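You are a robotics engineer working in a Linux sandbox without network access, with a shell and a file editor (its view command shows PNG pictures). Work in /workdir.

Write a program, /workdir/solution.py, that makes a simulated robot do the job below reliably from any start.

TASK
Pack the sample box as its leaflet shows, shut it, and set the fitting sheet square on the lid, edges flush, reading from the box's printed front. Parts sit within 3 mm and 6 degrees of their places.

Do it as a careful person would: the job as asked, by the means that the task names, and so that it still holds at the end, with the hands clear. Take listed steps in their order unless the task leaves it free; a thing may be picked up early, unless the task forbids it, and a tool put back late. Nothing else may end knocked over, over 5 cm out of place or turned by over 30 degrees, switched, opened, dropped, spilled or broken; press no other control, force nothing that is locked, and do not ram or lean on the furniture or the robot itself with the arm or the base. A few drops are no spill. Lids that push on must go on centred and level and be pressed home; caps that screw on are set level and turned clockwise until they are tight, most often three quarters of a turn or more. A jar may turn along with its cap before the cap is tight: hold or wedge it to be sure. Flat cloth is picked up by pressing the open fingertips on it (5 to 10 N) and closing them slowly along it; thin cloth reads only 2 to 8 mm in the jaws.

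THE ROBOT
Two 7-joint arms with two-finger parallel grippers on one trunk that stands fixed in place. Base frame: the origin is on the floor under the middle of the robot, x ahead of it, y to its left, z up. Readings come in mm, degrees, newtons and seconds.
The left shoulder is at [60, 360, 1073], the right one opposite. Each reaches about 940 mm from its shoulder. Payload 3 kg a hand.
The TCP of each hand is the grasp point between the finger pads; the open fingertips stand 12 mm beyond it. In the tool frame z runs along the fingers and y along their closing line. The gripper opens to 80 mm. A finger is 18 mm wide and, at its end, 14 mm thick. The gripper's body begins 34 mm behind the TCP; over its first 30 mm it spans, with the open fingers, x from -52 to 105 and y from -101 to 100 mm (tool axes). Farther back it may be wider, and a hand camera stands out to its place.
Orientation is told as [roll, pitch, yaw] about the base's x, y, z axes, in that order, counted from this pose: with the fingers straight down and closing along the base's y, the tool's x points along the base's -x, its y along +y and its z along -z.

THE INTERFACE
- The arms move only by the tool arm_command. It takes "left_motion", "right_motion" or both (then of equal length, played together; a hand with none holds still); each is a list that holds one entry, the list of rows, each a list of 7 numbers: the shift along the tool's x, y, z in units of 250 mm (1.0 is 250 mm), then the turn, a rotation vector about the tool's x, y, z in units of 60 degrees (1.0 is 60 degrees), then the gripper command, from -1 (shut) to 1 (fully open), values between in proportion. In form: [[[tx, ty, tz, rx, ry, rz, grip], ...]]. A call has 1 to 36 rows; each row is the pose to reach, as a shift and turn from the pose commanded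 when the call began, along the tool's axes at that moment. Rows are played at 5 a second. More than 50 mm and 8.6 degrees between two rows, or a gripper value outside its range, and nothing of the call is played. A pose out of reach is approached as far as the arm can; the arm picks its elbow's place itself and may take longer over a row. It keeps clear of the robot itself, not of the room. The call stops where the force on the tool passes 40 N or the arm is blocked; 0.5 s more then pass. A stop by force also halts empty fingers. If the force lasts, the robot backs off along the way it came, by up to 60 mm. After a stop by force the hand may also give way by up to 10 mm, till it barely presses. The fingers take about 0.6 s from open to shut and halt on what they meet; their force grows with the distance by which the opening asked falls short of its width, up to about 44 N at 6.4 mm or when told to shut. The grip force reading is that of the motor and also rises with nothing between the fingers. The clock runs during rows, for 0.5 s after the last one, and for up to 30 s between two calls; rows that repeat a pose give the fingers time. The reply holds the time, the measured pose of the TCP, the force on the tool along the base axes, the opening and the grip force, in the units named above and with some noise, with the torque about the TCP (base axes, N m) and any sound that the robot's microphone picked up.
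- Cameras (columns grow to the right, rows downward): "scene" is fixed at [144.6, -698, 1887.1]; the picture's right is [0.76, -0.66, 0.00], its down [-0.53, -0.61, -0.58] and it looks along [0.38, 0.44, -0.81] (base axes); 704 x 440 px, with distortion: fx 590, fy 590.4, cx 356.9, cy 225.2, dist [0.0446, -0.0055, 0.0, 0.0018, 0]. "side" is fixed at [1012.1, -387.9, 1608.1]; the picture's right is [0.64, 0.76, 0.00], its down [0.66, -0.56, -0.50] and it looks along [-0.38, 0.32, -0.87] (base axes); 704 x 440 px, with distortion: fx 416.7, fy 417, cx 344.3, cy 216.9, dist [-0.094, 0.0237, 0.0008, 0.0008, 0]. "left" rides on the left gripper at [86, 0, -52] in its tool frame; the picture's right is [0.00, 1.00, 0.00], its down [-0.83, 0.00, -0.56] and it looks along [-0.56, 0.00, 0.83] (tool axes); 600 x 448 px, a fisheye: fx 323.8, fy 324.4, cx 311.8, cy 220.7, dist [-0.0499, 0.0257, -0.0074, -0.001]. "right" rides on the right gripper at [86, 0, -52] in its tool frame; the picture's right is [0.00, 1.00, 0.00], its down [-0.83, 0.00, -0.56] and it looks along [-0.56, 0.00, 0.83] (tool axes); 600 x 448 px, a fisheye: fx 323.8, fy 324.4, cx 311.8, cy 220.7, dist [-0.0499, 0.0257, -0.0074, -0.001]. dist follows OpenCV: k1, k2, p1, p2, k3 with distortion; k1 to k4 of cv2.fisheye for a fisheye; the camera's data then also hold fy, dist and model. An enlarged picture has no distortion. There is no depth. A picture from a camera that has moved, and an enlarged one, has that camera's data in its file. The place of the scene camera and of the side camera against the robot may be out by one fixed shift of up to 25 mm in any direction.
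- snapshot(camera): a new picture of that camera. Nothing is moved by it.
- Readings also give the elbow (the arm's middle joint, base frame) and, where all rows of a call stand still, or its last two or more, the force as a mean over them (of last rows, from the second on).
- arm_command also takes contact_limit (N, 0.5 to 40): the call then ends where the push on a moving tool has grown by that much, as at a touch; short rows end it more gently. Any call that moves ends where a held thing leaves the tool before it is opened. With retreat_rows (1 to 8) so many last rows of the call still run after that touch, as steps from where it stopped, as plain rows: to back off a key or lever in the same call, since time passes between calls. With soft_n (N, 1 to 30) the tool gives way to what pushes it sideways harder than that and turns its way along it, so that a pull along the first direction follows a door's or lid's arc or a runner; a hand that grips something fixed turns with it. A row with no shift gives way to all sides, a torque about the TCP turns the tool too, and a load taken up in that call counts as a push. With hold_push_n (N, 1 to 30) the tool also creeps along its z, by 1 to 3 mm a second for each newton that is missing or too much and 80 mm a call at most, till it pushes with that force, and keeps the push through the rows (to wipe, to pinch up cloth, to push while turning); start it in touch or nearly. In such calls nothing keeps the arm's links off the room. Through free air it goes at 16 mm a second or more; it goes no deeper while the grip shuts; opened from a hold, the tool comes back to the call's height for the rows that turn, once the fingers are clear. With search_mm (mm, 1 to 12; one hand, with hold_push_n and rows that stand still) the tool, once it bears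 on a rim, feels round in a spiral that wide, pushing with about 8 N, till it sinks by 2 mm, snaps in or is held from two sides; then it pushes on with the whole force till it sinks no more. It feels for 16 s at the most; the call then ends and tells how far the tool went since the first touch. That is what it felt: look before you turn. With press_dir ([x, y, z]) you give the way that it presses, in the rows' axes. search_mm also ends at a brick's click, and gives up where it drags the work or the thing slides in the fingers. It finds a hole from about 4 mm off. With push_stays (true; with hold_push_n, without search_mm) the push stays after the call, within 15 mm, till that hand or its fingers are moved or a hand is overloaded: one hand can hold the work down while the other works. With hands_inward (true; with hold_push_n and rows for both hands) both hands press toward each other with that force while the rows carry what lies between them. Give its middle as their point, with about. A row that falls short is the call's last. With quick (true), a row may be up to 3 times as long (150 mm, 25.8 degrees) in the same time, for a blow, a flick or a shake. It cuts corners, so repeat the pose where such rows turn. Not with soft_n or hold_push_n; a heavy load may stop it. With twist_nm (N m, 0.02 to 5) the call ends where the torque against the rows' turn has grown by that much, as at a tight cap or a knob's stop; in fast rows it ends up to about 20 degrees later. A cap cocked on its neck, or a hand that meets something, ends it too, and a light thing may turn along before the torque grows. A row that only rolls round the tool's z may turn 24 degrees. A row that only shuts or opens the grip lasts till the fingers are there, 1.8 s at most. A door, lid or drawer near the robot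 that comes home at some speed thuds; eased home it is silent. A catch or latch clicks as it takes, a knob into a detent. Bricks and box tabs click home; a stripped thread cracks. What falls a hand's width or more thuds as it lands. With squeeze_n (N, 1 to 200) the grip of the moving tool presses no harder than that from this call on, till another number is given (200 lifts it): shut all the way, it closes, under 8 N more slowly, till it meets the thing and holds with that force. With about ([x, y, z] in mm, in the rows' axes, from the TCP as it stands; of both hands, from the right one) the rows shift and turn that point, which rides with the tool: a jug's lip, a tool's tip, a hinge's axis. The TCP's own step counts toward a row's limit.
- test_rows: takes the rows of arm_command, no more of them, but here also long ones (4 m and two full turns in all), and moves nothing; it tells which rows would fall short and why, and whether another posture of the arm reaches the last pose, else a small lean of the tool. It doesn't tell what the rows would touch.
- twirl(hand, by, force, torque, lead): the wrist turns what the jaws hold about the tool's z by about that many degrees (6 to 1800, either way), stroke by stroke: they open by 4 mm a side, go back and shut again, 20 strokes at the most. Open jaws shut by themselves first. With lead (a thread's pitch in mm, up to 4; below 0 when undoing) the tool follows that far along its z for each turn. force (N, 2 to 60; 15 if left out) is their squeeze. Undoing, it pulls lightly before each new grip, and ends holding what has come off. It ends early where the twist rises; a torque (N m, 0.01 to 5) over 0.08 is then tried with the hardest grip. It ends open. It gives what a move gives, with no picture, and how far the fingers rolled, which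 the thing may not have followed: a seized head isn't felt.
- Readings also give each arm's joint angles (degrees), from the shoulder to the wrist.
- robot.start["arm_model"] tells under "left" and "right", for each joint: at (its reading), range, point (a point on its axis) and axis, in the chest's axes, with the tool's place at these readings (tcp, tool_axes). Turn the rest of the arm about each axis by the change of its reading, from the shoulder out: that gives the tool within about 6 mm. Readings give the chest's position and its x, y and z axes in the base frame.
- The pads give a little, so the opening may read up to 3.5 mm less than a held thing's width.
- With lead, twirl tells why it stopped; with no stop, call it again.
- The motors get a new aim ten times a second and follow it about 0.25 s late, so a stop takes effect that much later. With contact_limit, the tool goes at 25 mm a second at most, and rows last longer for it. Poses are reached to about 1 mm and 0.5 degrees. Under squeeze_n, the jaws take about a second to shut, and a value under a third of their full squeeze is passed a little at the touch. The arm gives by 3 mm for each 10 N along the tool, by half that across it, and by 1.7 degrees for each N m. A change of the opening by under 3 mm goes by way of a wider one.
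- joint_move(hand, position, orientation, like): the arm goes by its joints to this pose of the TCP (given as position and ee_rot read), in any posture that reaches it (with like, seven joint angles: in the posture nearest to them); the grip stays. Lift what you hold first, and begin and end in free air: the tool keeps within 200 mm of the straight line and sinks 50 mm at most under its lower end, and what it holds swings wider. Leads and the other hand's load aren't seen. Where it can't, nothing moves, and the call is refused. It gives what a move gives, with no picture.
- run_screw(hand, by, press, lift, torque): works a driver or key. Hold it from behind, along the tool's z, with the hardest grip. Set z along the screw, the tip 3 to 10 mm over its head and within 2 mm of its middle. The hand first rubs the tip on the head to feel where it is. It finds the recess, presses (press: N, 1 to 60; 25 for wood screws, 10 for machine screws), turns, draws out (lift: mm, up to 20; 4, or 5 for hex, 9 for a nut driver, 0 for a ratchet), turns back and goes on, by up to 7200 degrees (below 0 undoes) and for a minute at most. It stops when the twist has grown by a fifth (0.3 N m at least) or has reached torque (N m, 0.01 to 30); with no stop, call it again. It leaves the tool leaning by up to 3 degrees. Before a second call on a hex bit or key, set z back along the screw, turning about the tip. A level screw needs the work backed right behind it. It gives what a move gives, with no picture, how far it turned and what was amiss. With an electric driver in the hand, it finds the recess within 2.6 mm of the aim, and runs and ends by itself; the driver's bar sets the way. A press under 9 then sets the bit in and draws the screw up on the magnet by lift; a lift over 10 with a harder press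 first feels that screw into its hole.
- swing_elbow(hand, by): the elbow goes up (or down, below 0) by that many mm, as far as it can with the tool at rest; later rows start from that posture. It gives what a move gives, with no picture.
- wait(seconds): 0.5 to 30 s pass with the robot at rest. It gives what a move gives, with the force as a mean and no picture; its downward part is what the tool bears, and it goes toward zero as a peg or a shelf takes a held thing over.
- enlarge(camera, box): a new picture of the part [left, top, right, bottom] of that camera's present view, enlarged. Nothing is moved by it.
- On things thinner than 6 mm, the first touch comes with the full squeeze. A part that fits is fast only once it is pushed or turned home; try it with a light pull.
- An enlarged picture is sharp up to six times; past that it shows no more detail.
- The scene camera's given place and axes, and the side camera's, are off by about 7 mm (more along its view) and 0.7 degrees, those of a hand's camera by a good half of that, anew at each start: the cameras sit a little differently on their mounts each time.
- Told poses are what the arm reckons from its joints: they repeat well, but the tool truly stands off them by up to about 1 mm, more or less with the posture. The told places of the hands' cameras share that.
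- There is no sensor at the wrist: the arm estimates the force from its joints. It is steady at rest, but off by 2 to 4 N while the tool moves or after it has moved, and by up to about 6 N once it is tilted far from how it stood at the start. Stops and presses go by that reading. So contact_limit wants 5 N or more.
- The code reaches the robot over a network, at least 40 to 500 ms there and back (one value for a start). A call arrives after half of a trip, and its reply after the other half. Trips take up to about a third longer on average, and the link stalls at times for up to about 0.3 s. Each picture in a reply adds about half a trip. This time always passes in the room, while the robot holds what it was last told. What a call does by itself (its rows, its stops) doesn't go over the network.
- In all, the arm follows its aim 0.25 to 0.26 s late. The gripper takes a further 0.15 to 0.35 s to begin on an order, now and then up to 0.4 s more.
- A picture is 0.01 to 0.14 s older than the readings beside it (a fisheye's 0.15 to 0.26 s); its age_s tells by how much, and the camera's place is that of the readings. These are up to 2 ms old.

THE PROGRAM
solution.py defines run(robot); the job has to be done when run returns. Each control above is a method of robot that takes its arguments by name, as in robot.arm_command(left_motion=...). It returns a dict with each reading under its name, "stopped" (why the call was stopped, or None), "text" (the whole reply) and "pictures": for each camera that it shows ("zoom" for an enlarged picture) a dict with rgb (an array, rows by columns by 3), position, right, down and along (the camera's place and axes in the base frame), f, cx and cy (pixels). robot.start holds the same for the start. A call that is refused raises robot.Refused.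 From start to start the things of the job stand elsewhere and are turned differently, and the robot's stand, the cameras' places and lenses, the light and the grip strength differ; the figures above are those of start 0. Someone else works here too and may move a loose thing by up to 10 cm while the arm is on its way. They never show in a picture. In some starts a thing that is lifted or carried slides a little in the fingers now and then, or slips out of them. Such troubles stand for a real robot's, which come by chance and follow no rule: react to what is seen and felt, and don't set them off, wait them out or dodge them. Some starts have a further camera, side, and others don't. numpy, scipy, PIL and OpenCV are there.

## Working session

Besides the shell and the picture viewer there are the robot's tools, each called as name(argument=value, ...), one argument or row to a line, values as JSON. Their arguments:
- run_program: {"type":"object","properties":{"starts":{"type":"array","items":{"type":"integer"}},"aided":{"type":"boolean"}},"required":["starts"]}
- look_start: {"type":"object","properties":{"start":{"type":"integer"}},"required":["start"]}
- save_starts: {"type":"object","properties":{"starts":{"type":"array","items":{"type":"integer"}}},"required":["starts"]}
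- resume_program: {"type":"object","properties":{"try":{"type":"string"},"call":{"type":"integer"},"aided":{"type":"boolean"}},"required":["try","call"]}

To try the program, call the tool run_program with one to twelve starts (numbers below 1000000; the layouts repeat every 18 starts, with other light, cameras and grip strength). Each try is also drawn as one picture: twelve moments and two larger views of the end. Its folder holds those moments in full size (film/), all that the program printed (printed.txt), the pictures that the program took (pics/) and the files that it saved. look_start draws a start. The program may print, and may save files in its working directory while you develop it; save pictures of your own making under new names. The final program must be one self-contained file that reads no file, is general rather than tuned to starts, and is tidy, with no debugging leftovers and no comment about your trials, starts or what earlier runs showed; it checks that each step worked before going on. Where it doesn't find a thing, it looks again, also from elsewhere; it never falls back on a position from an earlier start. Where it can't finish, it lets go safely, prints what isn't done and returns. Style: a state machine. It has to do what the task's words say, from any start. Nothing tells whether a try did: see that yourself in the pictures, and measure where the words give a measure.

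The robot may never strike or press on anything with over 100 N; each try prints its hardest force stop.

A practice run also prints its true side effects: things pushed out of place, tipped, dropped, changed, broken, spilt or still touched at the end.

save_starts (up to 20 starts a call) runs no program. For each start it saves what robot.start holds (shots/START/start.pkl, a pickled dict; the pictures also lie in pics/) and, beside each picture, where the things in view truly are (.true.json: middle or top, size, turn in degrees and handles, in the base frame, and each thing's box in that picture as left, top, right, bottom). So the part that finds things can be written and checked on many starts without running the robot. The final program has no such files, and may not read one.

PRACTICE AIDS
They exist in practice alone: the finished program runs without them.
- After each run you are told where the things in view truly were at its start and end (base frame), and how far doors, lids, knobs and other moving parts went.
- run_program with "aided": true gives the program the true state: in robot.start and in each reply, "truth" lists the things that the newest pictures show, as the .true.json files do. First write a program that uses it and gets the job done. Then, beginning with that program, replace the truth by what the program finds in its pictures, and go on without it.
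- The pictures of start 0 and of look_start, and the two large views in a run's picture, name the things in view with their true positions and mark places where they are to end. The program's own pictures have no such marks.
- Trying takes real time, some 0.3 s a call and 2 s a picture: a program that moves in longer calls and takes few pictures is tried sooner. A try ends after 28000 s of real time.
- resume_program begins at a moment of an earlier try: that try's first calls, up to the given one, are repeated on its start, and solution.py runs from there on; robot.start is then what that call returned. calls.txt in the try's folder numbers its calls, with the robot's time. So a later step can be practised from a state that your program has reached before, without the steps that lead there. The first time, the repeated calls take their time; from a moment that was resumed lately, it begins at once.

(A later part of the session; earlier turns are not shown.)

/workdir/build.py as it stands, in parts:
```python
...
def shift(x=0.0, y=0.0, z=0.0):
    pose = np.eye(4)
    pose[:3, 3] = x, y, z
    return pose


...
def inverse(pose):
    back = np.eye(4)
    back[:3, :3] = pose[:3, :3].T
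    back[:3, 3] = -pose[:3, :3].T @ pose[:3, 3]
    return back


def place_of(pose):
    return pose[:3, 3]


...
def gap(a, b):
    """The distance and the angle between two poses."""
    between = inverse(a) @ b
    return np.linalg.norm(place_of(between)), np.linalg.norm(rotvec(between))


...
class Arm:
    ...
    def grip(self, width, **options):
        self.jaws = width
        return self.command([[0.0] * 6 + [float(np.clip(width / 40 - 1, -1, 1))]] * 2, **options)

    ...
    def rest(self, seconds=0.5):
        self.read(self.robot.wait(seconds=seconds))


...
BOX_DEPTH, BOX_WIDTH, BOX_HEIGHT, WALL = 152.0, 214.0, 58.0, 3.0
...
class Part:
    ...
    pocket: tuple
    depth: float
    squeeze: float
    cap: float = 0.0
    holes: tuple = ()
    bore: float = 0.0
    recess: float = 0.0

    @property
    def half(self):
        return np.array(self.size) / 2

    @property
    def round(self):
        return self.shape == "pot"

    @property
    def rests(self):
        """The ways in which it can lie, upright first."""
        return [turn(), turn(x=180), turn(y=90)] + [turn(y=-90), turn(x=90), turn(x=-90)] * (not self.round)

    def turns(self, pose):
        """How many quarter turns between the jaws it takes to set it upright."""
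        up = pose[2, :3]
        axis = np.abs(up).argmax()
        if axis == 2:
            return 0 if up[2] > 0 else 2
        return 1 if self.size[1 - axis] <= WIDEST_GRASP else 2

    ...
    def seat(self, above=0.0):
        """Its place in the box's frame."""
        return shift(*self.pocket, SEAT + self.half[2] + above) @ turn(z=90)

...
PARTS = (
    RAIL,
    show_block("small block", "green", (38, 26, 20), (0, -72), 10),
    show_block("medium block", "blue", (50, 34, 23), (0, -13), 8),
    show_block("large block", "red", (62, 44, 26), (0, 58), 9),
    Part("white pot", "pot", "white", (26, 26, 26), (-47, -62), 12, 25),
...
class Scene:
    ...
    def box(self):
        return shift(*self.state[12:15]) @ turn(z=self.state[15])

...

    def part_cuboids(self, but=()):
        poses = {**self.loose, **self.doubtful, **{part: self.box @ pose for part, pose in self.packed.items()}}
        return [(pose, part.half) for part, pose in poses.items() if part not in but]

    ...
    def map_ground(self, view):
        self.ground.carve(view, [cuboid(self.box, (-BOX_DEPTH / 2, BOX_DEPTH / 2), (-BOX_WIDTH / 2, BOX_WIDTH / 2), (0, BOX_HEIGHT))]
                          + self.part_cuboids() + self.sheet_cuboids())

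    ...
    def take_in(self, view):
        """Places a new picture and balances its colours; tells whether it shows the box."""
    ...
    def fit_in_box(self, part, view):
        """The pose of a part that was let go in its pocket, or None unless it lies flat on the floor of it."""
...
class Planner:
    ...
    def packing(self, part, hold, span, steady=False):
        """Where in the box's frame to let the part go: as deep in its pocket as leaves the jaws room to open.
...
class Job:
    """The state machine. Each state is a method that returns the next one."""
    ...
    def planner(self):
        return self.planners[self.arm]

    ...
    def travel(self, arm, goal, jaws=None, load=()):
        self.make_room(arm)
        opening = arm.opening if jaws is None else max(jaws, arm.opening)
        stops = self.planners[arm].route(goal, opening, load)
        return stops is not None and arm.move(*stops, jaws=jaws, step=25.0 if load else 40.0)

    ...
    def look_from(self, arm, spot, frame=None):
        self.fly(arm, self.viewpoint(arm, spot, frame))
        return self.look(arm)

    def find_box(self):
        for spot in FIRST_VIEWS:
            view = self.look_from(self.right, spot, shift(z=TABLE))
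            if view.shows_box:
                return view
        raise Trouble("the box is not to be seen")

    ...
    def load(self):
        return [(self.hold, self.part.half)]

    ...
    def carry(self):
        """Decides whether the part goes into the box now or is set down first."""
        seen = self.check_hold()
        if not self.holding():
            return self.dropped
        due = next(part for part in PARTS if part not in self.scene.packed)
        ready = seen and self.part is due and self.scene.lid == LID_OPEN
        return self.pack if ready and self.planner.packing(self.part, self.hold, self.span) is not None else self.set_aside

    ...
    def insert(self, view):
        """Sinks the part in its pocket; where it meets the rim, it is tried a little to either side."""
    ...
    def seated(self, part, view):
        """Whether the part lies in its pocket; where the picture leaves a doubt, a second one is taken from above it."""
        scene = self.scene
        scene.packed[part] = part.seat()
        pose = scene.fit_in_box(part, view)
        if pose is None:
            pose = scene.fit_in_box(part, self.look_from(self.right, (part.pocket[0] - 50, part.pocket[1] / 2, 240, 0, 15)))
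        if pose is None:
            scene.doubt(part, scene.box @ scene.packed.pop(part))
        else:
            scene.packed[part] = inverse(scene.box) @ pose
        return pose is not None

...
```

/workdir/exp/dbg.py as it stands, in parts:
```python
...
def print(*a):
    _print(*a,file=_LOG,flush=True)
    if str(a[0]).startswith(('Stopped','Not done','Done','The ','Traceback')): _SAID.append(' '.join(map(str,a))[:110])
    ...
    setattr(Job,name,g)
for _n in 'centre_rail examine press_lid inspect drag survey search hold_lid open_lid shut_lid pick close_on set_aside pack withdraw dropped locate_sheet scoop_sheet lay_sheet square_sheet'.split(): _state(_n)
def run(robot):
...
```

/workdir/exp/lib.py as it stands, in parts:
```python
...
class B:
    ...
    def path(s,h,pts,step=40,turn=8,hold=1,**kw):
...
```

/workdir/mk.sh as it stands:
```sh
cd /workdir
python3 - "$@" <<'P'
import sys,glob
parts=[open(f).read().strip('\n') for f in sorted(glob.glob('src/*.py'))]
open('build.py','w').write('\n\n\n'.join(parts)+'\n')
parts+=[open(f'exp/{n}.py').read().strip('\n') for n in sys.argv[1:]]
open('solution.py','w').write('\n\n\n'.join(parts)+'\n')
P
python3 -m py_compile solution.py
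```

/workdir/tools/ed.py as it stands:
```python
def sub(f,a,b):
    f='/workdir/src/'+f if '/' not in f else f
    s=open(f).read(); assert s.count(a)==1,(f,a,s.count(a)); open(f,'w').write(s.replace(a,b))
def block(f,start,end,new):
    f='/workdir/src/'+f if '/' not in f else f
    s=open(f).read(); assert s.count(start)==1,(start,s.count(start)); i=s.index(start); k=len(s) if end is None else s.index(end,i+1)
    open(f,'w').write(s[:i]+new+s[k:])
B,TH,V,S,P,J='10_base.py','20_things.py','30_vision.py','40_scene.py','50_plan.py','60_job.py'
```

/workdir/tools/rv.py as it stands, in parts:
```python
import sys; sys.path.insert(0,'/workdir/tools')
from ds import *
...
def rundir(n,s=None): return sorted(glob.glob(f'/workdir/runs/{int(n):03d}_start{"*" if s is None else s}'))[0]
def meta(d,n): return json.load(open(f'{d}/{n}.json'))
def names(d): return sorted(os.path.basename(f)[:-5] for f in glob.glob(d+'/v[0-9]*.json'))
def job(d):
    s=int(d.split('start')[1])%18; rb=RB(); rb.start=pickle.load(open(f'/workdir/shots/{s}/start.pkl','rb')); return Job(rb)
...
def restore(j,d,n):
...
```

run_program(
  starts=[198,199,200,201,202,203,204,205,206],
  aided=true,
)

```text
start 198: the program ran to its end; ended at 771 s after 406 calls; force stops 0; side effects: none; picture: runs/056_start198/film.png
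truly, at the start (base frame, mm): white sample box middle [624.0, -48.0, 759.0], turned -92.0 degrees; sample rail middle [833.0, -325.0, 740.0], turned 9.0 degrees; large show block middle [724.0, -248.0, 743.0], turned -82.0 degrees; medium show block middle [773.0, -163.0, 741.0], turned -173.0 degrees; small show block middle [485.0, -372.0, 740.0], turned 119.0 degrees; yellow grease pot middle [659.0, -205.0, 744.0], turned -100.0 degrees; white cap pot middle [721.0, -343.0, 743.0], turned -163.0 degrees; orange seal pack middle [568.0, -279.0, 742.0], turned -103.0 degrees; fitting sheet middle [582.0, 154.0, 765.0], turned 1.0 degrees; blue camera head middle [572.0, -438.0, 779.0], turned -90.0 degrees; green magnet head middle [634.0, -438.0, 781.0], turned -90.0 degrees; red probe head middle [696.0, -438.0, 775.0], turned -90.0 degrees; tool block middle [665.0, -438.0, 763.0], turned -90.0 degrees; dock post middle [645.0, -528.0, 775.0], turned -94.0 degrees; yellow nozzle head middle [758.0, -438.0, 776.0], turned -90.0 degrees; dock post middle [745.0, -528.0, 775.0], turned -85.0 degrees
truly, at the end (base frame, mm): white sample box middle [676.0, -50.0, 759.0], turned -49.0 degrees; sample rail middle [711.0, -21.0, 764.0], turned 130.0 degrees; large show block middle [638.0, -7.0, 767.0], turned -49.0 degrees; medium show block middle [685.0, -60.0, 765.0], turned -50.0 degrees; small show block middle [724.0, -105.0, 764.0], turned -49.0 degrees; yellow grease pot middle [600.0, -35.0, 768.0], turned -126.0 degrees; white cap pot middle [682.0, -128.0, 767.0], turned -44.0 degrees; orange seal pack middle [640.0, -83.0, 766.0], turned -49.0 degrees; fitting sheet middle [676.0, -51.0, 791.0], turned -49.0 degrees; blue camera head middle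 [572.0, -438.0, 779.0], turned -90.0 degrees; green magnet head middle [634.0, -438.0, 781.0], turned -90.0 degrees; red probe head middle [696.0, -438.0, 775.0], turned -90.0 degrees; dock post middle [645.0, -528.0, 775.0], turned -94.0 degrees; tool block middle [665.0, -438.0, 763.0], turned -90.0 degrees
truly, parts that move: sample box lid turns from 0 (shut) to 150 (open) degrees: 150 at the start, -0 to 150 on the way, -0 at the end
The medium block slipped out of the fingers. | The large block slipped out of the fingers. | Done.

start 199: the program ran to its end; ended at 463 s after 288 calls; force stops 0; side effects: none; picture: runs/056_start199/film.png
truly, at the start (base frame, mm): white sample box middle [684.0, 89.0, 759.0], turned -100.0 degrees; sample rail middle [829.0, -166.0, 740.0], turned 175.0 degrees; large show block middle [767.0, -83.0, 743.0], turned 97.0 degrees; medium show block middle [537.0, -218.0, 741.0], turned -39.0 degrees; small show block middle [673.0, -137.0, 740.0], turned 61.0 degrees; yellow grease pot middle [536.0, -56.0, 744.0], turned 30.0 degrees; white cap pot middle [843.0, -217.0, 743.0], turned 149.0 degrees; orange seal pack middle [620.0, -106.0, 742.0], turned -91.0 degrees; fitting sheet middle [708.0, 332.0, 765.0], turned 11.0 degrees; blue camera head middle [622.0, -288.0, 779.0], turned -90.0 degrees; green magnet head middle [684.0, -288.0, 781.0], turned -90.0 degrees; red probe head middle [746.0, -288.0, 775.0], turned -90.0 degrees; tool block middle [715.0, -288.0, 763.0], turned -90.0 degrees; dock post middle [695.0, -378.0, 775.0], turned -94.0 degrees; yellow nozzle head middle [808.0, -288.0, 776.0], turned -90.0 degrees; dock post middle [795.0, -378.0, 775.0], turned -85.0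 degrees
truly, at the end (base frame, mm): white sample box middle [688.0, 89.0, 759.0], turned -100.0 degrees; sample rail middle [734.0, 81.0, 764.0], turned -100.0 degrees; large show block middle [697.0, 145.0, 767.0], turned 80.0 degrees; medium show block middle [686.0, 76.0, 765.0], turned 80.0 degrees; small show block middle [675.0, 18.0, 764.0], turned 80.0 degrees; yellow grease pot middle [651.0, 158.0, 768.0], turned 120.0 degrees; white cap pot middle [630.0, 36.0, 767.0], turned -150.0 degrees; orange seal pack middle [639.0, 97.0, 766.0], turned 80.0 degrees; fitting sheet middle [688.0, 89.0, 791.0], turned -100.0 degrees; blue camera head middle [622.0, -288.0, 779.0], turned -90.0 degrees; green magnet head middle [684.0, -288.0, 781.0], turned -90.0 degrees; dock post middle [695.0, -378.0, 775.0], turned -94.0 degrees; dock beam middle [610.0, -598.0, 747.0], turned -90.0 degrees
truly, parts that move: sample box lid turns from 0 (shut) to 150 (open) degrees: 150 at the start, -0 to 150 on the way, -0 at the end
Done.

start 200: the program ran to its end; ended at 527 s after 340 calls; force stops 0; side effects: none; picture: runs/056_start200/film.png
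truly, at the start (base frame, mm): white sample box middle [643.0, -8.0, 759.0], turned -98.0 degrees; sample rail middle [800.0, -215.0, 740.0], turned -48.0 degrees; large show block middle [669.0, -236.0, 743.0], turned -90.0 degrees; medium show block middle [574.0, -249.0, 741.0], turned 75.0 degrees; small show block middle [673.0, -314.0, 740.0], turned -111.0 degrees; yellow grease pot middle [486.0, 23.0, 744.0], turned 130.0 degrees; white cap pot middle [467.0, -138.0, 743.0], turned -177.0 degrees; orange seal pack middle [563.0, -176.0, 742.0], turned -110.0 degrees; fitting sheet middle [708.0, 239.0, 765.0], turned -26.0 degrees; blue camera head middle [572.0, -388.0, 779.0], turned -90.0 degrees; green magnet head middle [634.0, -388.0, 781.0], turned -90.0 degrees; red probe head middle [696.0, -388.0, 775.0], turned -90.0 degrees; tool block middle [665.0, -388.0, 763.0], turned -90.0 degrees; dock post middle [645.0, -478.0, 775.0], turned -94.0 degrees; yellow nozzle head middle [758.0, -388.0, 776.0], turned -90.0 degrees; dock post middle [745.0, -478.0, 775.0], turned -85.0 degrees
truly, at the end (base frame, mm): white sample box middle [647.0, -9.0, 759.0], turned -97.0 degrees; sample rail middle [692.0, -15.0, 764.0], turned -97.0 degrees; large show block middle [654.0, 48.0, 767.0], turned -97.0 degrees; small show block middle [638.0, -80.0, 764.0], turned -97.0 degrees; yellow grease pot middle [607.0, 58.0, 768.0], turned -140.0 degrees; white cap pot middle [592.0, -65.0, 767.0], turned -71.0 degrees; fitting sheet middle [646.0, -10.0, 791.0], turned -97.0 degrees; blue camera head middle [572.0, -388.0, 779.0], turned -90.0 degrees; green magnet head middle [634.0, -388.0, 781.0], turned -90.0 degrees; dock post middle [645.0, -478.0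, 775.0], turned -94.0 degrees; red probe head middle [696.0, -388.0, 775.0], turned -90.0 degrees; tool block middle [665.0, -388.0, 763.0], turned -90.0 degrees
truly, parts that move: sample box lid turns from 0 (shut) to 150 (open) degrees: 150 at the start, -0 to 150 on the way, -0 at the end
Done.

start 201: the program ran to its end; ended at 571 s after 323 calls; force stops 0; side effects: none; picture: runs/056_start201/film.png
truly, at the start (base frame, mm): white sample box middle [579.0, -34.0, 759.0], turned -92.0 degrees; sample rail middle [772.0, -232.0, 740.0], turned -19.0 degrees; large show block middle [655.0, -207.0, 743.0], turned -68.0 degrees; medium show block middle [628.0, -340.0, 741.0], turned 100.0 degrees; small show block middle [767.0, 9.0, 740.0], turned 89.0 degrees; yellow grease pot middle [482.0, -233.0, 744.0], turned -100.0 degrees; white cap pot middle [507.0, -377.0, 743.0], turned 55.0 degrees; orange seal pack middle [557.0, -210.0, 742.0], turned -161.0 degrees; fitting sheet middle [750.0, 175.0, 765.0], turned -3.0 degrees; green magnet head middle [634.0, -438.0, 781.0], turned -90.0 degrees; blue camera head middle [572.0, -438.0, 779.0], turned -90.0 degrees; red probe head middle [696.0, -438.0, 775.0], turned -90.0 degrees; sample box lid middle [725.0, -38.0, 827.0], turned to 150.0 degrees (shut 0.0, open 150.0); tool block middle [665.0, -438.0, 763.0], turned -90.0 degrees; yellow nozzle head middle [758.0, -438.0, 776.0], turned -90.0 degrees; dock post middle [645.0, -528.0, 775.0], turned -94.0 degrees
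truly, at the end (base frame, mm): white sample box middle [581.0, -35.0, 759.0], turned -92.0 degrees; sample rail middle [626.0, -37.0, 764.0], turned 88.0 degrees; large show block middle [584.0, 22.0, 767.0], turned -92.0 degrees; medium show block middle [580.0, -48.0, 765.0], turned -92.0 degrees; small show block middle [578.0, -106.0, 764.0], turned 87.0 degrees; yellow grease pot middle [536.0, 29.0, 768.0], turned 19.0 degrees; white cap pot middle [531.0, -95.0, 767.0], turned -126.0 degrees; orange seal pack middle [531.0, -33.0, 766.0], turned -93.0 degrees; fitting sheet middle [583.0, -36.0, 791.0], turned -92.0 degrees; blue camera head middle [572.0, -438.0, 779.0], turned -90.0 degrees; green magnet head middle [634.0, -438.0, 781.0], turned -90.0 degrees; red probe head middle [696.0, -438.0, 775.0], turned -90.0 degrees; dock post middle [645.0, -528.0, 775.0], turned -94.0 degrees; tool block middle [665.0, -438.0, 763.0], turned -90.0 degrees
truly, parts that move: sample box lid turns from 0 (shut) to 150 (open) degrees: 150 at the start, -0 to 150 on the way, -0 at the end
Done.

start 202: the program ran to its end; ended at 724 s after 324 calls; force stops 0; side effects: none; picture: runs/056_start202/film.png
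truly, at the start (base frame, mm): white sample box middle [585.0, -50.0, 759.0], turned -93.0 degrees; sample rail middle [812.0, -141.0, 740.0], turned -111.0 degrees; large show block middle [708.0, -214.0, 743.0], turned -62.0 degrees; medium show block middle [492.0, -218.0, 741.0], turned 134.0 degrees; small show block middle [809.0, -305.0, 740.0], turned -28.0 degrees; yellow grease pot middle [652.0, -363.0, 744.0], turned 39.0 degrees; white cap pot middle [656.0, -304.0, 743.0], turned -178.0 degrees; orange seal pack middle [563.0, -263.0, 742.0], turned -98.0 degrees; fitting sheet middle [660.0, 163.0, 765.0], turned 5.0 degrees; blue camera head middle [572.0, -438.0, 779.0], turned -90.0 degrees; sample box lid middle [731.0, -57.0, 827.0], turned to 150.0 degrees (shut 0.0, open 150.0); sheet rest middle [660.0, 163.0, 747.0], turned -79.0 degrees; green magnet head middle [634.0, -438.0, 781.0], turned -90.0 degrees; red probe head middle [696.0, -438.0, 775.0], turned -90.0 degrees; tool block middle [665.0, -438.0, 763.0], turned -90.0 degrees; dock post middle [645.0, -528.0, 775.0], turned -94.0 degrees
truly, at the end (base frame, mm): white sample box middle [587.0, -50.0, 759.0], turned -93.0 degrees; sample rail middle [634.0, -53.0, 764.0], turned -93.0 degrees; large show block middle [591.0, 7.0, 767.0], turned -93.0 degrees; medium show block middle [587.0, -63.0, 765.0], turned 87.0 degrees; small show block middle [584.0, -122.0, 764.0], turned 87.0 degrees; yellow grease pot middle [544.0, 15.0, 768.0], turned -51.0 degrees; white cap pot middle [536.0, -109.0, 767.0], turned -59.0 degrees; orange seal pack middle [539.0, -47.0, 766.0], turned 87.0 degrees; fitting sheet middle [588.0, -51.0, 791.0], turned -93.0 degrees; blue camera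 head middle [572.0, -438.0, 779.0], turned -90.0 degrees; green magnet head middle [634.0, -438.0, 781.0], turned -90.0 degrees; red probe head middle [696.0, -438.0, 775.0], turned -90.0 degrees; dock post middle [645.0, -528.0, 775.0], turned -94.0 degrees; tool block middle [665.0, -438.0, 763.0], turned -90.0 degrees
truly, parts that move: sample box lid turns from 0 (shut) to 150 (open) degrees: 150 at the start, -0 to 150 on the way, -0 at the end
The rail slipped out of the fingers. | The medium block slipped out of the fingers. | Done.

start 203: the program ran to its end; ended at 646 s after 327 calls; force stops 0; side effects: none; picture: runs/056_start203/film.png
truly, at the start (base frame, mm): white sample box middle [594.0, -115.0, 759.0], turned -87.0 degrees; sample rail middle [746.0, -264.0, 740.0], turned -101.0 degrees; large show block middle [523.0, -403.0, 743.0], turned 91.0 degrees; medium show block middle [656.0, -305.0, 741.0], turned -19.0 degrees; small show block middle [835.0, -162.0, 740.0], turned -90.0 degrees; yellow grease pot middle [839.0, -401.0, 744.0], turned 160.0 degrees; white cap pot middle [513.0, -329.0, 743.0], turned 43.0 degrees; orange seal pack middle [586.0, -296.0, 742.0], turned -74.0 degrees; fitting sheet middle [617.0, 108.0, 765.0], turned -5.0 degrees; sheet rest middle [617.0, 108.0, 747.0], turned -89.0 degrees; sample box lid middle [740.0, -108.0, 827.0], turned to 150.0 degrees (shut 0.0, open 150.0); blue camera head middle [572.0, -488.0, 779.0], turned -90.0 degrees; green magnet head middle [634.0, -488.0, 781.0], turned -90.0 degrees; red probe head middle [696.0, -488.0, 775.0], turned -90.0 degrees; tool block middle [665.0, -488.0, 763.0], turned -90.0 degrees; red tape gun middle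 [709.0, 445.0, 759.0], turned 10.0 degrees
truly, at the end (base frame, mm): white sample box middle [598.0, -117.0, 759.0], turned -89.0 degrees; sample rail middle [645.0, -116.0, 764.0], turned -89.0 degrees; large show block middle [597.0, -59.0, 767.0], turned -89.0 degrees; medium show block middle [599.0, -129.0, 765.0], turned 91.0 degrees; small show block middle [600.0, -188.0, 764.0], turned -88.0 degrees; yellow grease pot middle [549.0, -56.0, 768.0], turned -36.0 degrees; white cap pot middle [552.0, -179.0, 767.0], turned 176.0 degrees; orange seal pack middle [549.0, -118.0, 766.0], turned 91.0 degrees; fitting sheet middle [599.0, -116.0, 791.0], turned -89.0 degrees; blue camera head middle [572.0, -488.0, 779.0], turned -90.0 degrees; green magnet head middle [634.0, -488.0, 781.0], turned -90.0 degrees; red probe head middle [696.0, -488.0, 775.0], turned -90.0 degrees; tool block middle [665.0, -488.0, 763.0], turned -90.0 degrees; green block pack middle [585.0, 586.0, 748.0], turned -4.0 degrees; dock post middle [645.0, -578.0, 775.0], turned -94.0 degrees
truly, parts that move: sample box lid turns from 0 (shut) to 150 (open) degrees: 150 at the start, -0 to 150 on the way, -0 at the end
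The rail slipped out of the fingers. | Done.

start 204: the program ran to its end; ended at 571 s after 332 calls; force stops 0; side effects: none; picture: runs/056_start204/film.png
truly, at the start (base frame, mm): white sample box middle [621.0, -54.0, 759.0], turned -91.0 degrees; sample rail middle [830.0, -331.0, 740.0], turned -44.0 degrees; large show block middle [637.0, -219.0, 743.0], turned 55.0 degrees; medium show block middle [777.0, -99.0, 741.0], turned -148.0 degrees; small show block middle [680.0, -318.0, 740.0], turned -113.0 degrees; yellow grease pot middle [484.0, -215.0, 744.0], turned 28.0 degrees; white cap pot middle [487.0, -339.0, 743.0], turned 72.0 degrees; orange seal pack middle [484.0, -138.0, 742.0], turned -115.0 degrees; fitting sheet middle [600.0, 154.0, 765.0], turned 1.0 degrees; sheet rest middle [600.0, 154.0, 747.0], turned -83.0 degrees; blue camera head middle [572.0, -438.0, 779.0], turned -90.0 degrees; green magnet head middle [634.0, -438.0, 781.0], turned -90.0 degrees; sample box lid middle [767.0, -55.0, 827.0], turned to 150.0 degrees (shut 0.0, open 150.0); red probe head middle [696.0, -438.0, 775.0], turned -90.0 degrees; tool block middle [665.0, -438.0, 763.0], turned -90.0 degrees; dock post middle [645.0, -528.0, 775.0], turned -94.0 degrees
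truly, at the end (base frame, mm): white sample box middle [625.0, -55.0, 759.0], turned -91.0 degrees; sample rail middle [670.0, -57.0, 764.0], turned -91.0 degrees; large show block middle [625.0, 2.0, 767.0], turned 89.0 degrees; medium show block middle [624.0, -68.0, 765.0], turned 89.0 degrees; small show block middle [624.0, -127.0, 764.0], turned -92.0 degrees; yellow grease pot middle [579.0, 8.0, 768.0], turned -33.0 degrees; white cap pot middle [576.0, -117.0, 767.0], turned 176.0 degrees; orange seal pack middle [576.0, -54.0, 766.0], turned -91.0 degrees; fitting sheet middle [626.0, -55.0, 791.0], turned -91.0 degrees; blue camera head middle [572.0, -438.0, 779.0], turned -90.0 degrees; green magnet head middle [634.0, -438.0, 781.0], turned -90.0 degrees; red probe head middle [696.0, -438.0, 775.0], turned -90.0 degrees; dock post middle [645.0, -528.0, 775.0], turned -94.0 degrees; tool block middle [665.0, -438.0, 763.0], turned -90.0 degrees
truly, parts that move: sample box lid turns from 0 (shut) to 150 (open) degrees: 150 at the start, -0 to 150 on the way, -0 at the end
Done.

start 205: the program ran to its end; ended at 566 s after 347 calls; force stops 0; side effects: none; picture: runs/056_start205/film.png
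truly, at the start (base frame, mm): white sample box middle [576.0, -79.0, 759.0], turned -88.0 degrees; sample rail middle [841.0, -341.0, 740.0], turned -137.0 degrees; large show block middle [758.0, -137.0, 743.0], turned 132.0 degrees; medium show block middle [497.0, -338.0, 741.0], turned 147.0 degrees; small show block middle [730.0, -273.0, 740.0], turned -91.0 degrees; yellow grease pot middle [646.0, -291.0, 744.0], turned 23.0 degrees; white cap pot middle [569.0, -375.0, 743.0], turned 40.0 degrees; orange seal pack middle [524.0, -247.0, 742.0], turned 21.0 degrees; fitting sheet middle [726.0, 159.0, 765.0], turned -6.0 degrees; blue camera head middle [572.0, -438.0, 779.0], turned -90.0 degrees; green magnet head middle [634.0, -438.0, 781.0], turned -90.0 degrees; sample box lid middle [722.0, -74.0, 827.0], turned to 150.0 degrees (shut 0.0, open 150.0); sheet rest middle [726.0, 159.0, 747.0], turned -90.0 degrees; red probe head middle [696.0, -438.0, 775.0], turned -90.0 degrees; tool block middle [665.0, -438.0, 763.0], turned -90.0 degrees; yellow nozzle head middle [758.0, -438.0, 776.0], turned -90.0 degrees
truly, at the end (base frame, mm): white sample box middle [578.0, -80.0, 759.0], turned -89.0 degrees; sample rail middle [623.0, -79.0, 764.0], turned -89.0 degrees; medium show block middle [578.0, -93.0, 765.0], turned -89.0 degrees; small show block middle [579.0, -151.0, 764.0], turned -90.0 degrees; yellow grease pot middle [529.0, -19.0, 768.0], turned 148.0 degrees; white cap pot middle [532.0, -143.0, 767.0], turned -51.0 degrees; orange seal pack middle [529.0, -81.0, 766.0], turned 91.0 degrees; fitting sheet middle [578.0, -79.0, 791.0], turned -89.0 degrees; blue camera head middle [572.0, -438.0, 779.0], turned -90.0 degrees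; green magnet head middle [634.0, -438.0, 781.0], turned -90.0 degrees; red probe head middle [696.0, -438.0, 775.0], turned -90.0 degrees; dock post middle [645.0, -528.0, 775.0], turned -94.0 degrees; tool block middle [665.0, -438.0, 763.0], turned -90.0 degrees
truly, parts that move: sample box lid turns from 0 (shut) to 150 (open) degrees: 150 at the start, -0 to 150 on the way, -0 at the end
The orange pack slipped out of the fingers. | Done.

start 206: the program ran to its end; ended at 499 s after 281 calls; force stops 0; side effects: none; picture: runs/056_start206/film.png
truly, at the start (base frame, mm): white sample box middle [621.0, -32.0, 759.0], turned -83.0 degrees; sample rail middle [794.0, -274.0, 740.0], turned 100.0 degrees; large show block middle [716.0, -212.0, 743.0], turned -67.0 degrees; medium show block middle [510.0, -344.0, 741.0], turned 4.0 degrees; small show block middle [621.0, -208.0, 740.0], turned 87.0 degrees; yellow grease pot middle [496.0, -194.0, 744.0], turned -152.0 degrees; white cap pot middle [637.0, -328.0, 743.0], turned 80.0 degrees; orange seal pack middle [569.0, -259.0, 742.0], turned 96.0 degrees; fitting sheet middle [659.0, 192.0, 765.0], turned 5.0 degrees; blue camera head middle [572.0, -438.0, 779.0], turned -90.0 degrees; green magnet head middle [634.0, -438.0, 781.0], turned -90.0 degrees; red probe head middle [696.0, -438.0, 775.0], turned -90.0 degrees; tool block middle [665.0, -438.0, 763.0], turned -90.0 degrees; dock post middle [645.0, -528.0, 775.0], turned -94.0 degrees; sheet rest middle [659.0, 192.0, 747.0], turned -79.0 degrees; yellow nozzle head middle [758.0, -438.0, 776.0], turned -90.0 degrees
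truly, at the end (base frame, mm): white sample box middle [622.0, -32.0, 759.0], turned -83.0 degrees; sample rail middle [667.0, -27.0, 764.0], turned 97.0 degrees; large show block middle [614.0, 25.0, 767.0], turned -83.0 degrees; medium show block middle [624.0, -46.0, 765.0], turned 97.0 degrees; small show block middle [630.0, -104.0, 764.0], turned 97.0 degrees; yellow grease pot middle [567.0, 23.0, 768.0], turned -28.0 degrees; white cap pot middle [583.0, -100.0, 767.0], turned -25.0 degrees; orange seal pack middle [573.0, -39.0, 766.0], turned -83.0 degrees; fitting sheet middle [623.0, -33.0, 791.0], turned -83.0 degrees; blue camera head middle [572.0, -438.0, 779.0], turned -90.0 degrees; green magnet head middle [634.0, -438.0, 781.0], turned -90.0 degrees; red probe head middle [696.0, -438.0, 775.0], turned -90.0 degrees; dock post middle [645.0, -528.0, 775.0], turned -94.0 degrees; tool block middle [665.0, -438.0, 763.0], turned -90.0 degrees
truly, parts that move: sample box lid turns from 0 (shut) to 150 (open) degrees: 150 at the start, -0 to 150 on the way, -0 at the end
Done.
```

```bash
cd /workdir && python3 - <<'E'
import sys; sys.path.insert(0,'/workdir/tools')
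from rv import *
d=rundir(56,198); last=None
for n in names(d):
    m=meta(d,n); t=[x for x in m['truth'] or [] if x['name']=='white sample box']
    if t and (last is None or np.abs(np.subtract(t[0]['centre'],last)).max()>2): last=t[0]['centre']; print(n,last,t[0]['yaw'],np.round(np.array(m['tool'])[:3,3]))
E
grep -h "^#\|STOP\|short\|slipped\|doubt\|settle" runs/056_start198/log.txt | cut -c1-130 | head -70; grep -v "\.\.\.\.\.\.\.\. " /tmp/mcB.txt
```

```text
v003 [624.0, -48.0, 759.0] -92.0 [ 504. -130. 1112.]
v167 [627.0, -49.0, 759.0] -93.0 [610.  -2. 883.]
v186 [646.0, -54.0, 759.0] -76.0 [611.  -2. 874.]
v204 [676.0, -50.0, 759.0] -49.0 [632.   4. 840.]
#0 t=0 survey 
#22 t=40 pick rail r
#27 t=61 close_on  9 [0. 0. 0.] jaws 36.0 out [0. 0. 1.]
#35 t=72 pack rail r
#47 t=91 centre_rail 
#47 t=91 pick small block r
#51 t=98 close_on  -61 [0. 0. 0.] jaws 42.0 out [0. 0. 1.]
#59 t=109 pack small block r
#71 t=128 hold_lid 
#84 t=163 pick medium block r
#87 t=167 close_on  -173 [-0.  8.  0.] jaws 50.0 out [0. 0. 1.]
  #94 STOP in row 8 (right hand): the held thing left the tool; the commanded 
  #94 short right [0.42 0.1 ] joints [-9.1, 55.3, 31.6, 83.4, -38.7, 44.0, -150.6] F [-1.3, -0.3, 0.7] w 0.0
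#94 t=179 dropped 
The medium block slipped out of the fingers.
   doubt medium block [ 772. -162.  742.] truth ([772.0, -162.0, 741.0], -173.0, 0)
#95 t=181 examine 
   settle medium block [ 772. -161.  742.] z [0. 0. 1.] turns 0 truth ([772.0, -162.0, 741.0], -173.0, 0)
#98 t=187 pick medium block r
#101 t=197 close_on  -173 [-0.  8.  0.] jaws 50.0 out [0. 0. 1.]
#109 t=208 set_aside medium block r
#118 t=223 open_lid 
#127 t=249 pick medium block r
#131 t=256 close_on  67 [ 0. -0.  0.] jaws 66.0 out [0. 0. 1.]
#139 t=267 pack medium block r
#151 t=286 pick large block r
#155 t=292 close_on  98 [ 0. -0. -0.] jaws 60.0 out [0. 0. 1.]
#163 t=303 pack large block r
  #164 STOP in row 17 (right hand): the held thing left the tool; the commanded
  #164 short right [2.1  0.14] joints [38.4, 40.1, -6.0, 96.4, 5.0, 43.9, -57.6] F [0.0, -1.7, -1.2] w 0.0
#164 t=308 withdraw 
#164 t=308 dropped 
The large block slipped out of the fingers.
   doubt large block [628.   9. 777.] truth ([630.0, 9.0, 767.0], -93.0, 0)
#165 t=310 examine 
   settle large block [629.   8. 767.] z [ 0. -0.  1.] turns 0 truth ([630.0, 9.0, 767.0], -93.0, 0)
#173 t=329 pick large block r
#176 t=345 close_on  115 [ 0. 16. -0.] jaws 65.23828447192963 out [0. 0. 1.]
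   doubt large block [629.  10. 767.] truth ([632.0, 2.0, 767.0], -74.0, 0)
#184 t=358 examine 
   settle large block [632.   2. 767.] z [ 0. -0.  1.] turns 0 truth ([632.0, 2.0, 767.0], -74.0, 0)
#193 t=379 pick large block r
#196 t=395 close_on  134 [ 0. 24.  0.] jaws 69.2382844719296 out [0. 0. 1.]
#204 t=407 pack large block r
#216 t=422 pick white pot r
#219 t=429 close_on  -77 [-0. -0. -0.] jaws 42.0 out [0. 0. 1.]
#227 t=441 pack white pot r
  #234 STOP in row 4 (right hand): the force on the tool changed by as much as 
  #234 short right [7.53 0.12] joints [40.0, 45.7, -21.3, 97.9, 22.8, 41.2, -33.8] F [-0.9, -1.0, 0.3] w 24.9
#243 t=463 pick orange pack r
#246 t=466 close_on  -13 [ 0.  0. -0.] jaws 66.0 out [0. 0. 1.]
#254 t=477 pack orange pack r
#266 t=494 pick yellow pot r
#269 t=496 close_on  58 [ 0. -0.  0.] jaws 48.0 out [0. 0. 1.]
#277 t=508 pack yellow pot r
#289 t=523 inspect 
#292 t=527 shut_lid 
  #302 short left [25.43  0.67] joints [117.4, 98.6, -70.8, 122.4, 163.5, 34.2, 73.3] F [1.2, 0.4, 1.0] w 25.5
#306 t=563 press_lid 
  #308 STOP in row 9 (left hand): the force on the tool changed by as much as w
  #308 short left [6.62 0.26] joints [80.4, 82.2, -72.4, 75.2, 77.3, 75.3, 49.4] F [0.7, -0.5, 0.2] w 0.0
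#312 t=573 locate_sheet 
#316 t=578 scoop_sheet 
#333 t=610 lay_sheet 
#346 t=648 locate_sheet 
#350 t=652 square_sheet 
#361 t=687 square_sheet 
  #367 STOP in row 8 (left hand): the force on the tool changed by as much as w
  #367 short left [2.04 0.16] joints [46.2, 55.8, -17.1, 75.0, 18.2, 51.8, -50.3] F [0.5, -0.6, -0.4] w 80.1
#371 t=707 square_sheet 
1 large block [767. -83.] 97 .LL..d.. rack [ 715. -288.]
1 white pot [ 842. -217.] -10 ...X.... rack [ 715. -288.]
5 small block [ 835. -162.] 89 LL.LLLLL rack [ 665. -489.]
5 yellow pot [ 839. -402.] 3 ....X.d. rack [ 665. -489.]
7 small block [ 729. -274.] 89 L....... rack [ 665. -438.]
7 large block [ 757. -138.] 132 LLLL.LLL rack [ 665. -438.]
9 small block [770. -46.] 147 L.LLL.LL rack [ 665. -338.]
11 large block [ 844. -189.] 174 LLL.LLLL rack [ 765. -488.]
13 yellow pot [754. -26.] 0 LLL.LLL. rack [ 665. -337.]
```

```bash
cd /workdir && sed -n '/# The parts/,/def review/p' src/40_scene.py | sed -n 1,140p; grep -n "#165" -A12 runs/056_start198/log.txt | cut -c1-150
```

```text
    # The parts

    def marked(self, part, pose, view):
        """Whether the holes or the print on the part's top show where this pose has them; None if the picture cannot tell.

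        The rail's holes go right through it.
        """
        if part is RAIL and carry(inverse(pose), view.eye)[2] < 0:
            pose = pose @ turn(x=180)
        close, top, screens = view.zoom or view, pose @ shift(z=part.half[2]), self.screens([part])
        if part.holes and close.sharpness(top) > 3.2 / part.bore:
            clearness, least = close.spots(top, part.holes, part.bore, screens), 0.22
        elif view.zoom and close.sharpness(top) > 1.8:
            clearness, least = close.lettering(top, *part.half[:2] * (0.55 if part.round else 0.75), not part.round, screens), 0.04
        else:
            return None
        return None if clearness is None else bool(clearness > least)

    def fit_part(self, part, pose, views, doubt, spin=None):
        """Lays the outline of a part at rest on the pictures. On its side, the rail may rest on its head or lean on its foot."""
        spin = 0.01 if part.round and abs(pose[2, 2]) > 0.9 else spin or 60 * doubt / (np.abs(pose[:2, :3]) @ part.size).max() + 1
        roll = [8.0] if part is RAIL and abs(pose[2, 1]) > 0.9 else []
        _, fit = fit_level(views, part.outline, pose, spread(doubt, doubt, 0.4, spin, roll), self.screens([part]))
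        return level_step(pose, fit.step[:4] * [1, 1, 0, 1]), fit

    def sight(self, part, pose, views, doubt=2.5, spin=None):
        """The share of the part's outline that the pictures show near this pose, and its pose there; or None.

        The rail mirrors what is round it, so its colour is no test.
        """
        pose, fit = self.fit_part(part, pose, views, doubt, spin)
        screens, ends = self.screens([part]), np.array_split(part.painted(pose), 2)
        coloured = part is RAIL or all(any(view.share(part.colour, end, screens) > 0.35 for view in views) for end in ends)
        return (fit.share, pose) if fit.matched > 20 and fit.share > (0.55 if coloured else 0.7) else None

    def sightings(self, part, views, frame, zone):
        """The poses in which the part fits the pictures somewhere in a level zone, the best first."""
        found, others = [], Room(self.screens([part]))
        screens = box_cuboids(self.box) + lid_cuboids(self.box, self.lid) + self.fixtures
        rests, flips = (part.rests[::2], part.rests[:2]) if part in self.upset else (part.rests[:1],) * 2
        for rest in rests:
            length, width, height = np.abs(rest[:3, :3]) @ part.size
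            tumbled = part.turns(rest) > 0
            yaws = [0] if part.round and not tumbled else np.arange(0, 180, 300 / length + 2)
            spins, doubts = (range(0, 180, 30), (4.0, 10.0)) if tumbled and length < 1.4 * width else ([0], (3.0,))
            for score, top in search(views, part.pattern(rest), max(length, width) / 2 + 16, frame, zone, height, yaws, screens):
                middle = top @ shift(z=-height / 2)
                if score > 0.25 and others.distances(place_of(middle)[None])[0] > 6:
                    poses = (middle @ turn(z=spin) @ rest @ flip for spin, flip in product(spins, flips))
                    fits = filter(None, (self.sight(part, pose, views, *doubts) for pose in poses))
                    found += sorted(fits, key=lambda fit: fit[0])[-1:]
        return [pose for _, pose in sorted(found, key=lambda fit: -fit[0])]

    def weigh(self, part, pose, views):
        """How well the pictures bear this pose out, whether they show the marks on the part's top, and the pose as last seen."""
        weight, marks = 0.0, set()
        for view in views:
            for close in filter(None, (view, view.zoom)):
                seen, fit = self.fit_part(part, pose, [close], 2.0 if close is view else 1.0)
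                if fit.share > 0.5:
                    weight, pose = weight + fit.weight, seen
            marks.add(self.marked(part, pose, view))
        return weight * (1.5 if True in marks else False not in marks), True in marks, pose

    def over_box(self, pose, margin=0.0):
        x, y, _ = place_of(inverse(self.box) @ pose)
        return patch(x, y, BOX_DEPTH / 2 + margin, BOX_WIDTH / 2 + margin)

    def guesses(self, part, view):
        """The poses, any way up, that a doubtful part may have where it is thought to be, or nearby on the bench or the foam."""
        thought, flips = self.doubtful[part], part.rests[:2]
        poses = [seen[1] for seen in (self.sight(part, thought @ flip, [view], 4.0) for flip in flips) if seen][:1]
        for floor in (0, FOAM_TOP)[:1 + self.over_box(thought, 70)]:
            near = self.sightings(part, [view], shift(*thought[:2, 3], TABLE + floor), NEARBY)
            poses += [pose for pose in near if self.over_box(pose) == bool(floor)][:3]
        return [pose @ flip for pose in poses for flip in flips]

    def evidence(self, part, colour, points, view):
        """What the picture says for or against this colour at each point; little, where a known thing lies behind it."""
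        def beyond(height):
            return view.eye + (points - view.eye) * (TABLE + height - view.eye[2]) / (points[..., 2:] - view.eye[2])

        x, y, _ = np.moveaxis(carry(inverse(self.box), beyond(FOAM_TOP)), -1, 0)
        ends = np.where(patch(x, y, BOX_DEPTH / 2, BOX_WIDTH / 2)[..., None], beyond(FOAM_TOP), beyond(0))
        known = screened(view.eye, ends, [(pose, half + 1.5) for pose, half in self.screens([part])[1:]])
        shown = view.sample(view.pixels(points), view.shows(colour, 0.6))
        return view.sees(points, self.screens([part])) * shown * (1 - 0.5 * known)

    def perches(self, part, views):
        """The poses, at any slant, in which a doubtful part may rest in the box or on something else nearby."""
        corner, coat = np.r_[self.doubtful[part][:2, 3] - PERCH_CELL * PERCH_GRID[:2] / 2, TABLE], part.coat()
        points = corner + PERCH_CELL * np.moveaxis(np.indices(PERCH_GRID), 0, -1).reshape(-1, PERCH_GRID[2], 3)
        maps = [sum(self.evidence(part, colour, points, view) for view in views).reshape(PERCH_GRID) ** 2 for colour in coat]

        def score(places, turns):
            cells = (np.moveaxis(turns @ body.T + (places - corner)[..., None], 1, 0) / PERCH_CELL for body in coat.values())
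            return sum(ndimage.map_coordinates(values, at, order=1).sum(1) for values, at in zip(maps, cells))

        def refit(pose, doubt):
            fit = align(views, part.outline, lambda view, step: inverse(view.pose) @ pose @ nudge(step),
                        spread(2, 2, 2, doubt, [20 * doubt / part.size[0]] * 2), self.screens([part]))
            return fit.weight, pose @ nudge(fit.step)

        def best(fits, count):
            return [pose for _, pose in sorted(fits, key=lambda fit: -fit[0])[:count]]

        likely = points.reshape(-1, 3)[np.argsort(-ndimage.uniform_filter(maps[0], 3).ravel())[:1000]]
        rolls = [turn(), turn(x=90), turn(y=90)] if part.round else [turn(x=roll) for roll in range(0, 360, 90)]
        poses = best((refit(rough @ roll, 10) for rough in anneal(score, likely, max(part.size)) for roll in rolls), 6)
        poses = best((refit(pose @ roll, 3) for pose in poses for roll in rolls), 3)
        return [pose @ flip for pose in poses for flip in part.rests[:2] if part.aloft(pose) and self.sight(part, pose, views, 1.0)]

    def settle(self, part, found):
        """Ends the doubt about a part: it lies as it was last thought to, or it is missing."""
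        pose = self.doubtful.pop(part)
        if found:
            self.loose[part] = pose
            if not part.turns(pose):
                self.upset.discard(part)

    def find_part(self, part, views):
        """Looks for the part anywhere on the bench; one that may have tumbled stays in doubt."""
        poses = self.sightings(part, views, self.box, WORK_ZONE)
        if part not in self.upset:
            marks = [{self.marked(part, pose, view) for view in views} for pose in poses]
            poses = [pose for pose, seen in zip(poses, marks) if True in seen or False not in seen]
        if poses:
            (self.doubtful if part in self.upset else self.loose)[part] = poses[0]
        return bool(poses)

    def review(self, view):
91:#165 t=310 examine 
92-   settle large block [629.   8. 767.] z [ 0. -0.  1.] turns 0 truth ([630.0, 9.0, 767.0], -93.0, 0)
93-#173 t=329 pick large block r
94-#176 t=345 close_on  115 [ 0. 16. -0.] jaws 65.23828447192963 out [0. 0. 1.]
95-   grip 46.5
96-   doubt large block [629.  10. 767.] truth ([632.0, 2.0, 767.0], -74.0, 0)
97-#184 t=358 examine 
98-   settle large block [632.   2. 767.] z [ 0. -0.  1.] turns 0 truth ([632.0, 2.0, 767.0], -74.0, 0)
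99-#193 t=379 pick large block r
100-#196 t=395 close_on  134 [ 0. 24.  0.] jaws 69.2382844719296 out [0. 0. 1.]
101-   grip 44.7
102-   v204 held w 43.8 d [10.28  0.36  4.43] [-0.99 -2.07  0.35] in box [-0.18 -1.07 55.06] [   3.41    1.98 -177.04]
103-#204 t=407 pack large block r
```

```bash
cd /workdir && cat > /tmp/e1.py <<'E'
import sys; sys.path.insert(0,'/workdir/tools')
from ed import *
sub(J,"""        for view in views:
            scene.map_ground(view)
        return self.choose
""","""        for view in views:
            scene.map_ground(view)
        self.part = part
        return self.check_landing if part is scene.due and scene.near_seat(part) else self.choose

    def check_landing(self):
        \"\"\"A part that has fallen right into its pocket is left there.\"\"\"
        scene, view = self.scene, self.look_into_pocket(self.part)
        if not scene.near_seat(self.part) or scene.fit_in_box(self.part, view) is None:
            return self.choose
        del scene.loose[self.part]
        self.arm = self.right
        return self.check_pocket
""")
sub(J,"""            pose = scene.fit_in_box(part, self.look_from(self.right, (part.pocket[0] - 50, part.pocket[1] / 2, 240, 0, 15)))
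""","""            pose = scene.fit_in_box(part, self.look_into_pocket(part))
""")
sub(J,"""    def find_box(self):
""","""    def look_into_pocket(self, part):
        return self.look_from(self.right, (part.pocket[0] - 50, part.pocket[1] / 2, 240, 0, 15))

    def find_box(self):
""")
sub(J,"""        due = next(part for part in PARTS if part not in self.scene.packed)
        ready = seen and self.part is due and""","""        ready = seen and self.part is self.scene.due and""")
sub(S,"""    def part_cuboids(self, but=()):""","""    @property
    def due(self):
        return next((part for part in PARTS if part not in self.packed), None)

    def part_cuboids(self, but=()):""")
sub(S,"""    def guesses(self, part, view):""","""    def near_seat(self, part):
        \"\"\"Whether a loose part lies upright at about its own place in the box.\"\"\"
        return part in self.loose and not part.turns(self.loose[part]) and gap(self.loose[part], self.box @ part.seat())[0] < 5

    def guesses(self, part, view):""")
E
python3 /tmp/e1.py; sed -i "s/for _n in 'centre_rail examine/for _n in 'check_landing centre_rail examine/" exp/dbg.py; sh mk.sh dbg; python3 - <<'E'
import sys; sys.path.insert(0,'/workdir/tools')
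from rv import *
d=rundir(56,198); j=job(d); sc=j.scene; part=PARTS[3]
for n in names(d):
    if 165<int(n[1:])<=176:
        v,m=restore(j,d,n); sc.take_in(v); r=sc.fit_in_box(part,v); print(n,sc.near_seat(part),sc.due.name,r is not None and place_of(inverse(sc.box@part.seat())@r))
E
```

```text
v167 False large block [-0.31  0.42 -0.04]
v169 False large block [-0.25  0.46 -0.06]
v172 False large block [-0.47  0.65 -0.09]
v176 True large block [-0.2   0.55 -0.09]
```

```bash
cd /workdir && cat exp/dropbox.py; sed -n '/def unscoop/,$p' src/60_job.py
```

```text
_DROPPED=set(); _carry=Job.carry
def _dropper(j):
    p=j.part; arm=j.arm; sc=j.scene
    due=next(q for q in PARTS if q not in sc.packed); first=int(abs(j.robot.start['right_position'][0])*10+SEED)%FIRST
    if p in _DROPPED or not j.holding() or j.holding_lid or p is not due or PARTS.index(p)<first or p.name not in WHICH: return _carry(j)
    _DROPPED.add(p); rg=np.random.default_rng(int(abs(sc.box[1,3])*100)+PARTS.index(p)+SEED)
    room=j.planner.room([p]); here=inverse(sc.box)@arm.pose
    for _ in range(500):
        xy=(np.clip(p.pocket[0]+rg.uniform(-45,45),-72,60),rg.uniform(-112,p.pocket[1]+5))
        t=sc.box@shift(*xy)@turn(z=rg.uniform(-1,1)*60+wrap(rg.choice([90,180])-yaw_of(here))*.7)@turn_of(here)
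        t=shift(z=TABLE+BOX_HEIGHT+rg.uniform(14,28)+p.half[2]-(t@j.hold)[2,3])@t
        if arm.reaches(t,125) and j.planner.clearance(room,t,p.size[0]*0+j.span+20,j.load())>6 and arm.can_follow([t]) and j.travel(arm,t,load=j.load()): break
    else: print('   no drop'); return _carry(j)
    if not j.holding(): return j.dropped
    arm.grip(j.span+20); arm.rest(); print('   forced drop',np.round(xy))
    return j.dropped
Job.carry=_dropper
WHICH=["white pot","yellow pot","orange pack"]; SEED=2; FIRST=1
Job.inspect=lambda j: None
    def unscoop(self, place, pivot):
        """Lowers the sheet on to this place and draws the finger out from under it; tells whether it got there."""
        arm, skew = self.left, self.sheet_hold[2]
        place = place @ shift(-SHEET_RUN_ON)
        landing = shift(z=1) @ scoop_pose(place, pivot, skew, *LANDING)
        arm.move(shift(z=20) @ landing, step=15.0)
        if arm.stopped or not (arm.move(landing, step=8.0) or arm.nearly_at(landing)):
            return False
        for stage in UNSCOOP:
            arm.move(scoop_pose(place, pivot, skew, *stage), jaws=stage[2], step=5.0, swing=3.0)
        arm.move(shift(*-36 * place[:3, 0]) @ arm.pose, step=3.0)
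        self.leave_sheet()
        return True

    def leave_sheet(self):
        arm, self.sheet_hold = self.left, None
        arm.move(shift(z=max(CRUISE - arm.pose[2, 3], 0)) @ arm.pose, step=25.0)
        arm.take_posture(self.viewpoint(arm, LEFT_VIEWS[0]), HOME_POSTURE)

    def square_sheet(self):
        """Turns and slides the sheet under the open fingertips until its edges are flush with the lid's."""
        arm, scene = self.left, self.scene
        self.attempt("square the sheet", 12)
        view = self.look_from(arm, SHEET_VIEW)
        scene.sheet = scene.fit_sheet(scene.sheet, [view], 6.0)
        if scene.sheet is None or not view.shows_box:
            return self.locate_sheet
        error = inverse(scene.sheet_place) @ scene.sheet
        off = np.linalg.norm(error[:2, 3]) + SHEET_LENGTH / 2 * abs(np.radians(heading(error)))
        if off < (1.4 if self.attempts["square the sheet"] < 8 else 2.4):
            self.sheet_set = True
            return None
        spin, middle = np.clip(-2 * heading(error), -120, 120), shift(*scene.sheet[:2, 3], scene.sheet_place[2, 3] + TIP)
        press = middle @ tool_pose((0, 0, 0), arm.middle_yaw(middle @ FINGERS_DOWN) - spin / 2)
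        goal = shift(*scene.sheet_place[:2, 3], middle[2, 3]) @ turn(z=spin) @ turn_of(press)
        arm.move(shift(z=STAND_OFF) @ press)
        self.slide(arm, view.aim(press), goal @ inverse(press), 6.0)
        scene.sheet = scene.sheet_place
        scene.doubt_box(0.7)
        return self.square_sheet

    def let_go(self):
        """Puts down whatever a hand still holds."""
        if self.hold is not None:
            arm = self.arm
            arm.move(shift(z=TABLE - (arm.pose @ self.hold)[2, 3]) @ arm.pose, step=5.0, contact_limit=7)
            self.release(self.span + RELEASE_SWING, UP)
        if self.holding_lid:
            self.lay_lid_back()
        if self.sheet_hold:
            source, end, skew = self.sheet_hold
            if self.swing_sheet(shift(z=130) @ scoop_pose(source @ end, REST_SIZE[0] / 2, skew, *LANDING)):
                self.unscoop(source @ end, REST_SIZE[0] / 2)


def run(robot):
    Job(robot).run()
```

```bash
cd /workdir && cat > exp/droppocket.py <<'E'
_DROPPED=set(); _pack=Job.pack
def _dropper(j):
    p=j.part; arm=j.arm; sc=j.scene; rg=np.random.default_rng(int(abs(sc.box[1,3])*100)+PARTS.index(p)+SEED)
    aim=j.planner.packing(p,j.hold,j.span)
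    if p in _DROPPED or aim is None or rg.uniform()>SHARE: return _pack(j)
    _DROPPED.add(p); xy=rg.normal(0,OFF,2)
    goal=sc.box@shift(*xy,BOX_HEIGHT+14+p.half[2]-aim[2,3])@aim@inverse(j.hold)
    if not j.travel(arm,goal,load=j.load()): return j.withdraw
    arm.grip(j.span+20); arm.rest(); print('   forced drop',np.round(xy))
    return j.dropped
Job.pack=_dropper
SEED=1; SHARE=0.7; OFF=2.0
Job.inspect=lambda j: None
E
sh mk.sh dbg droppocket
```

```text
(no output)
```

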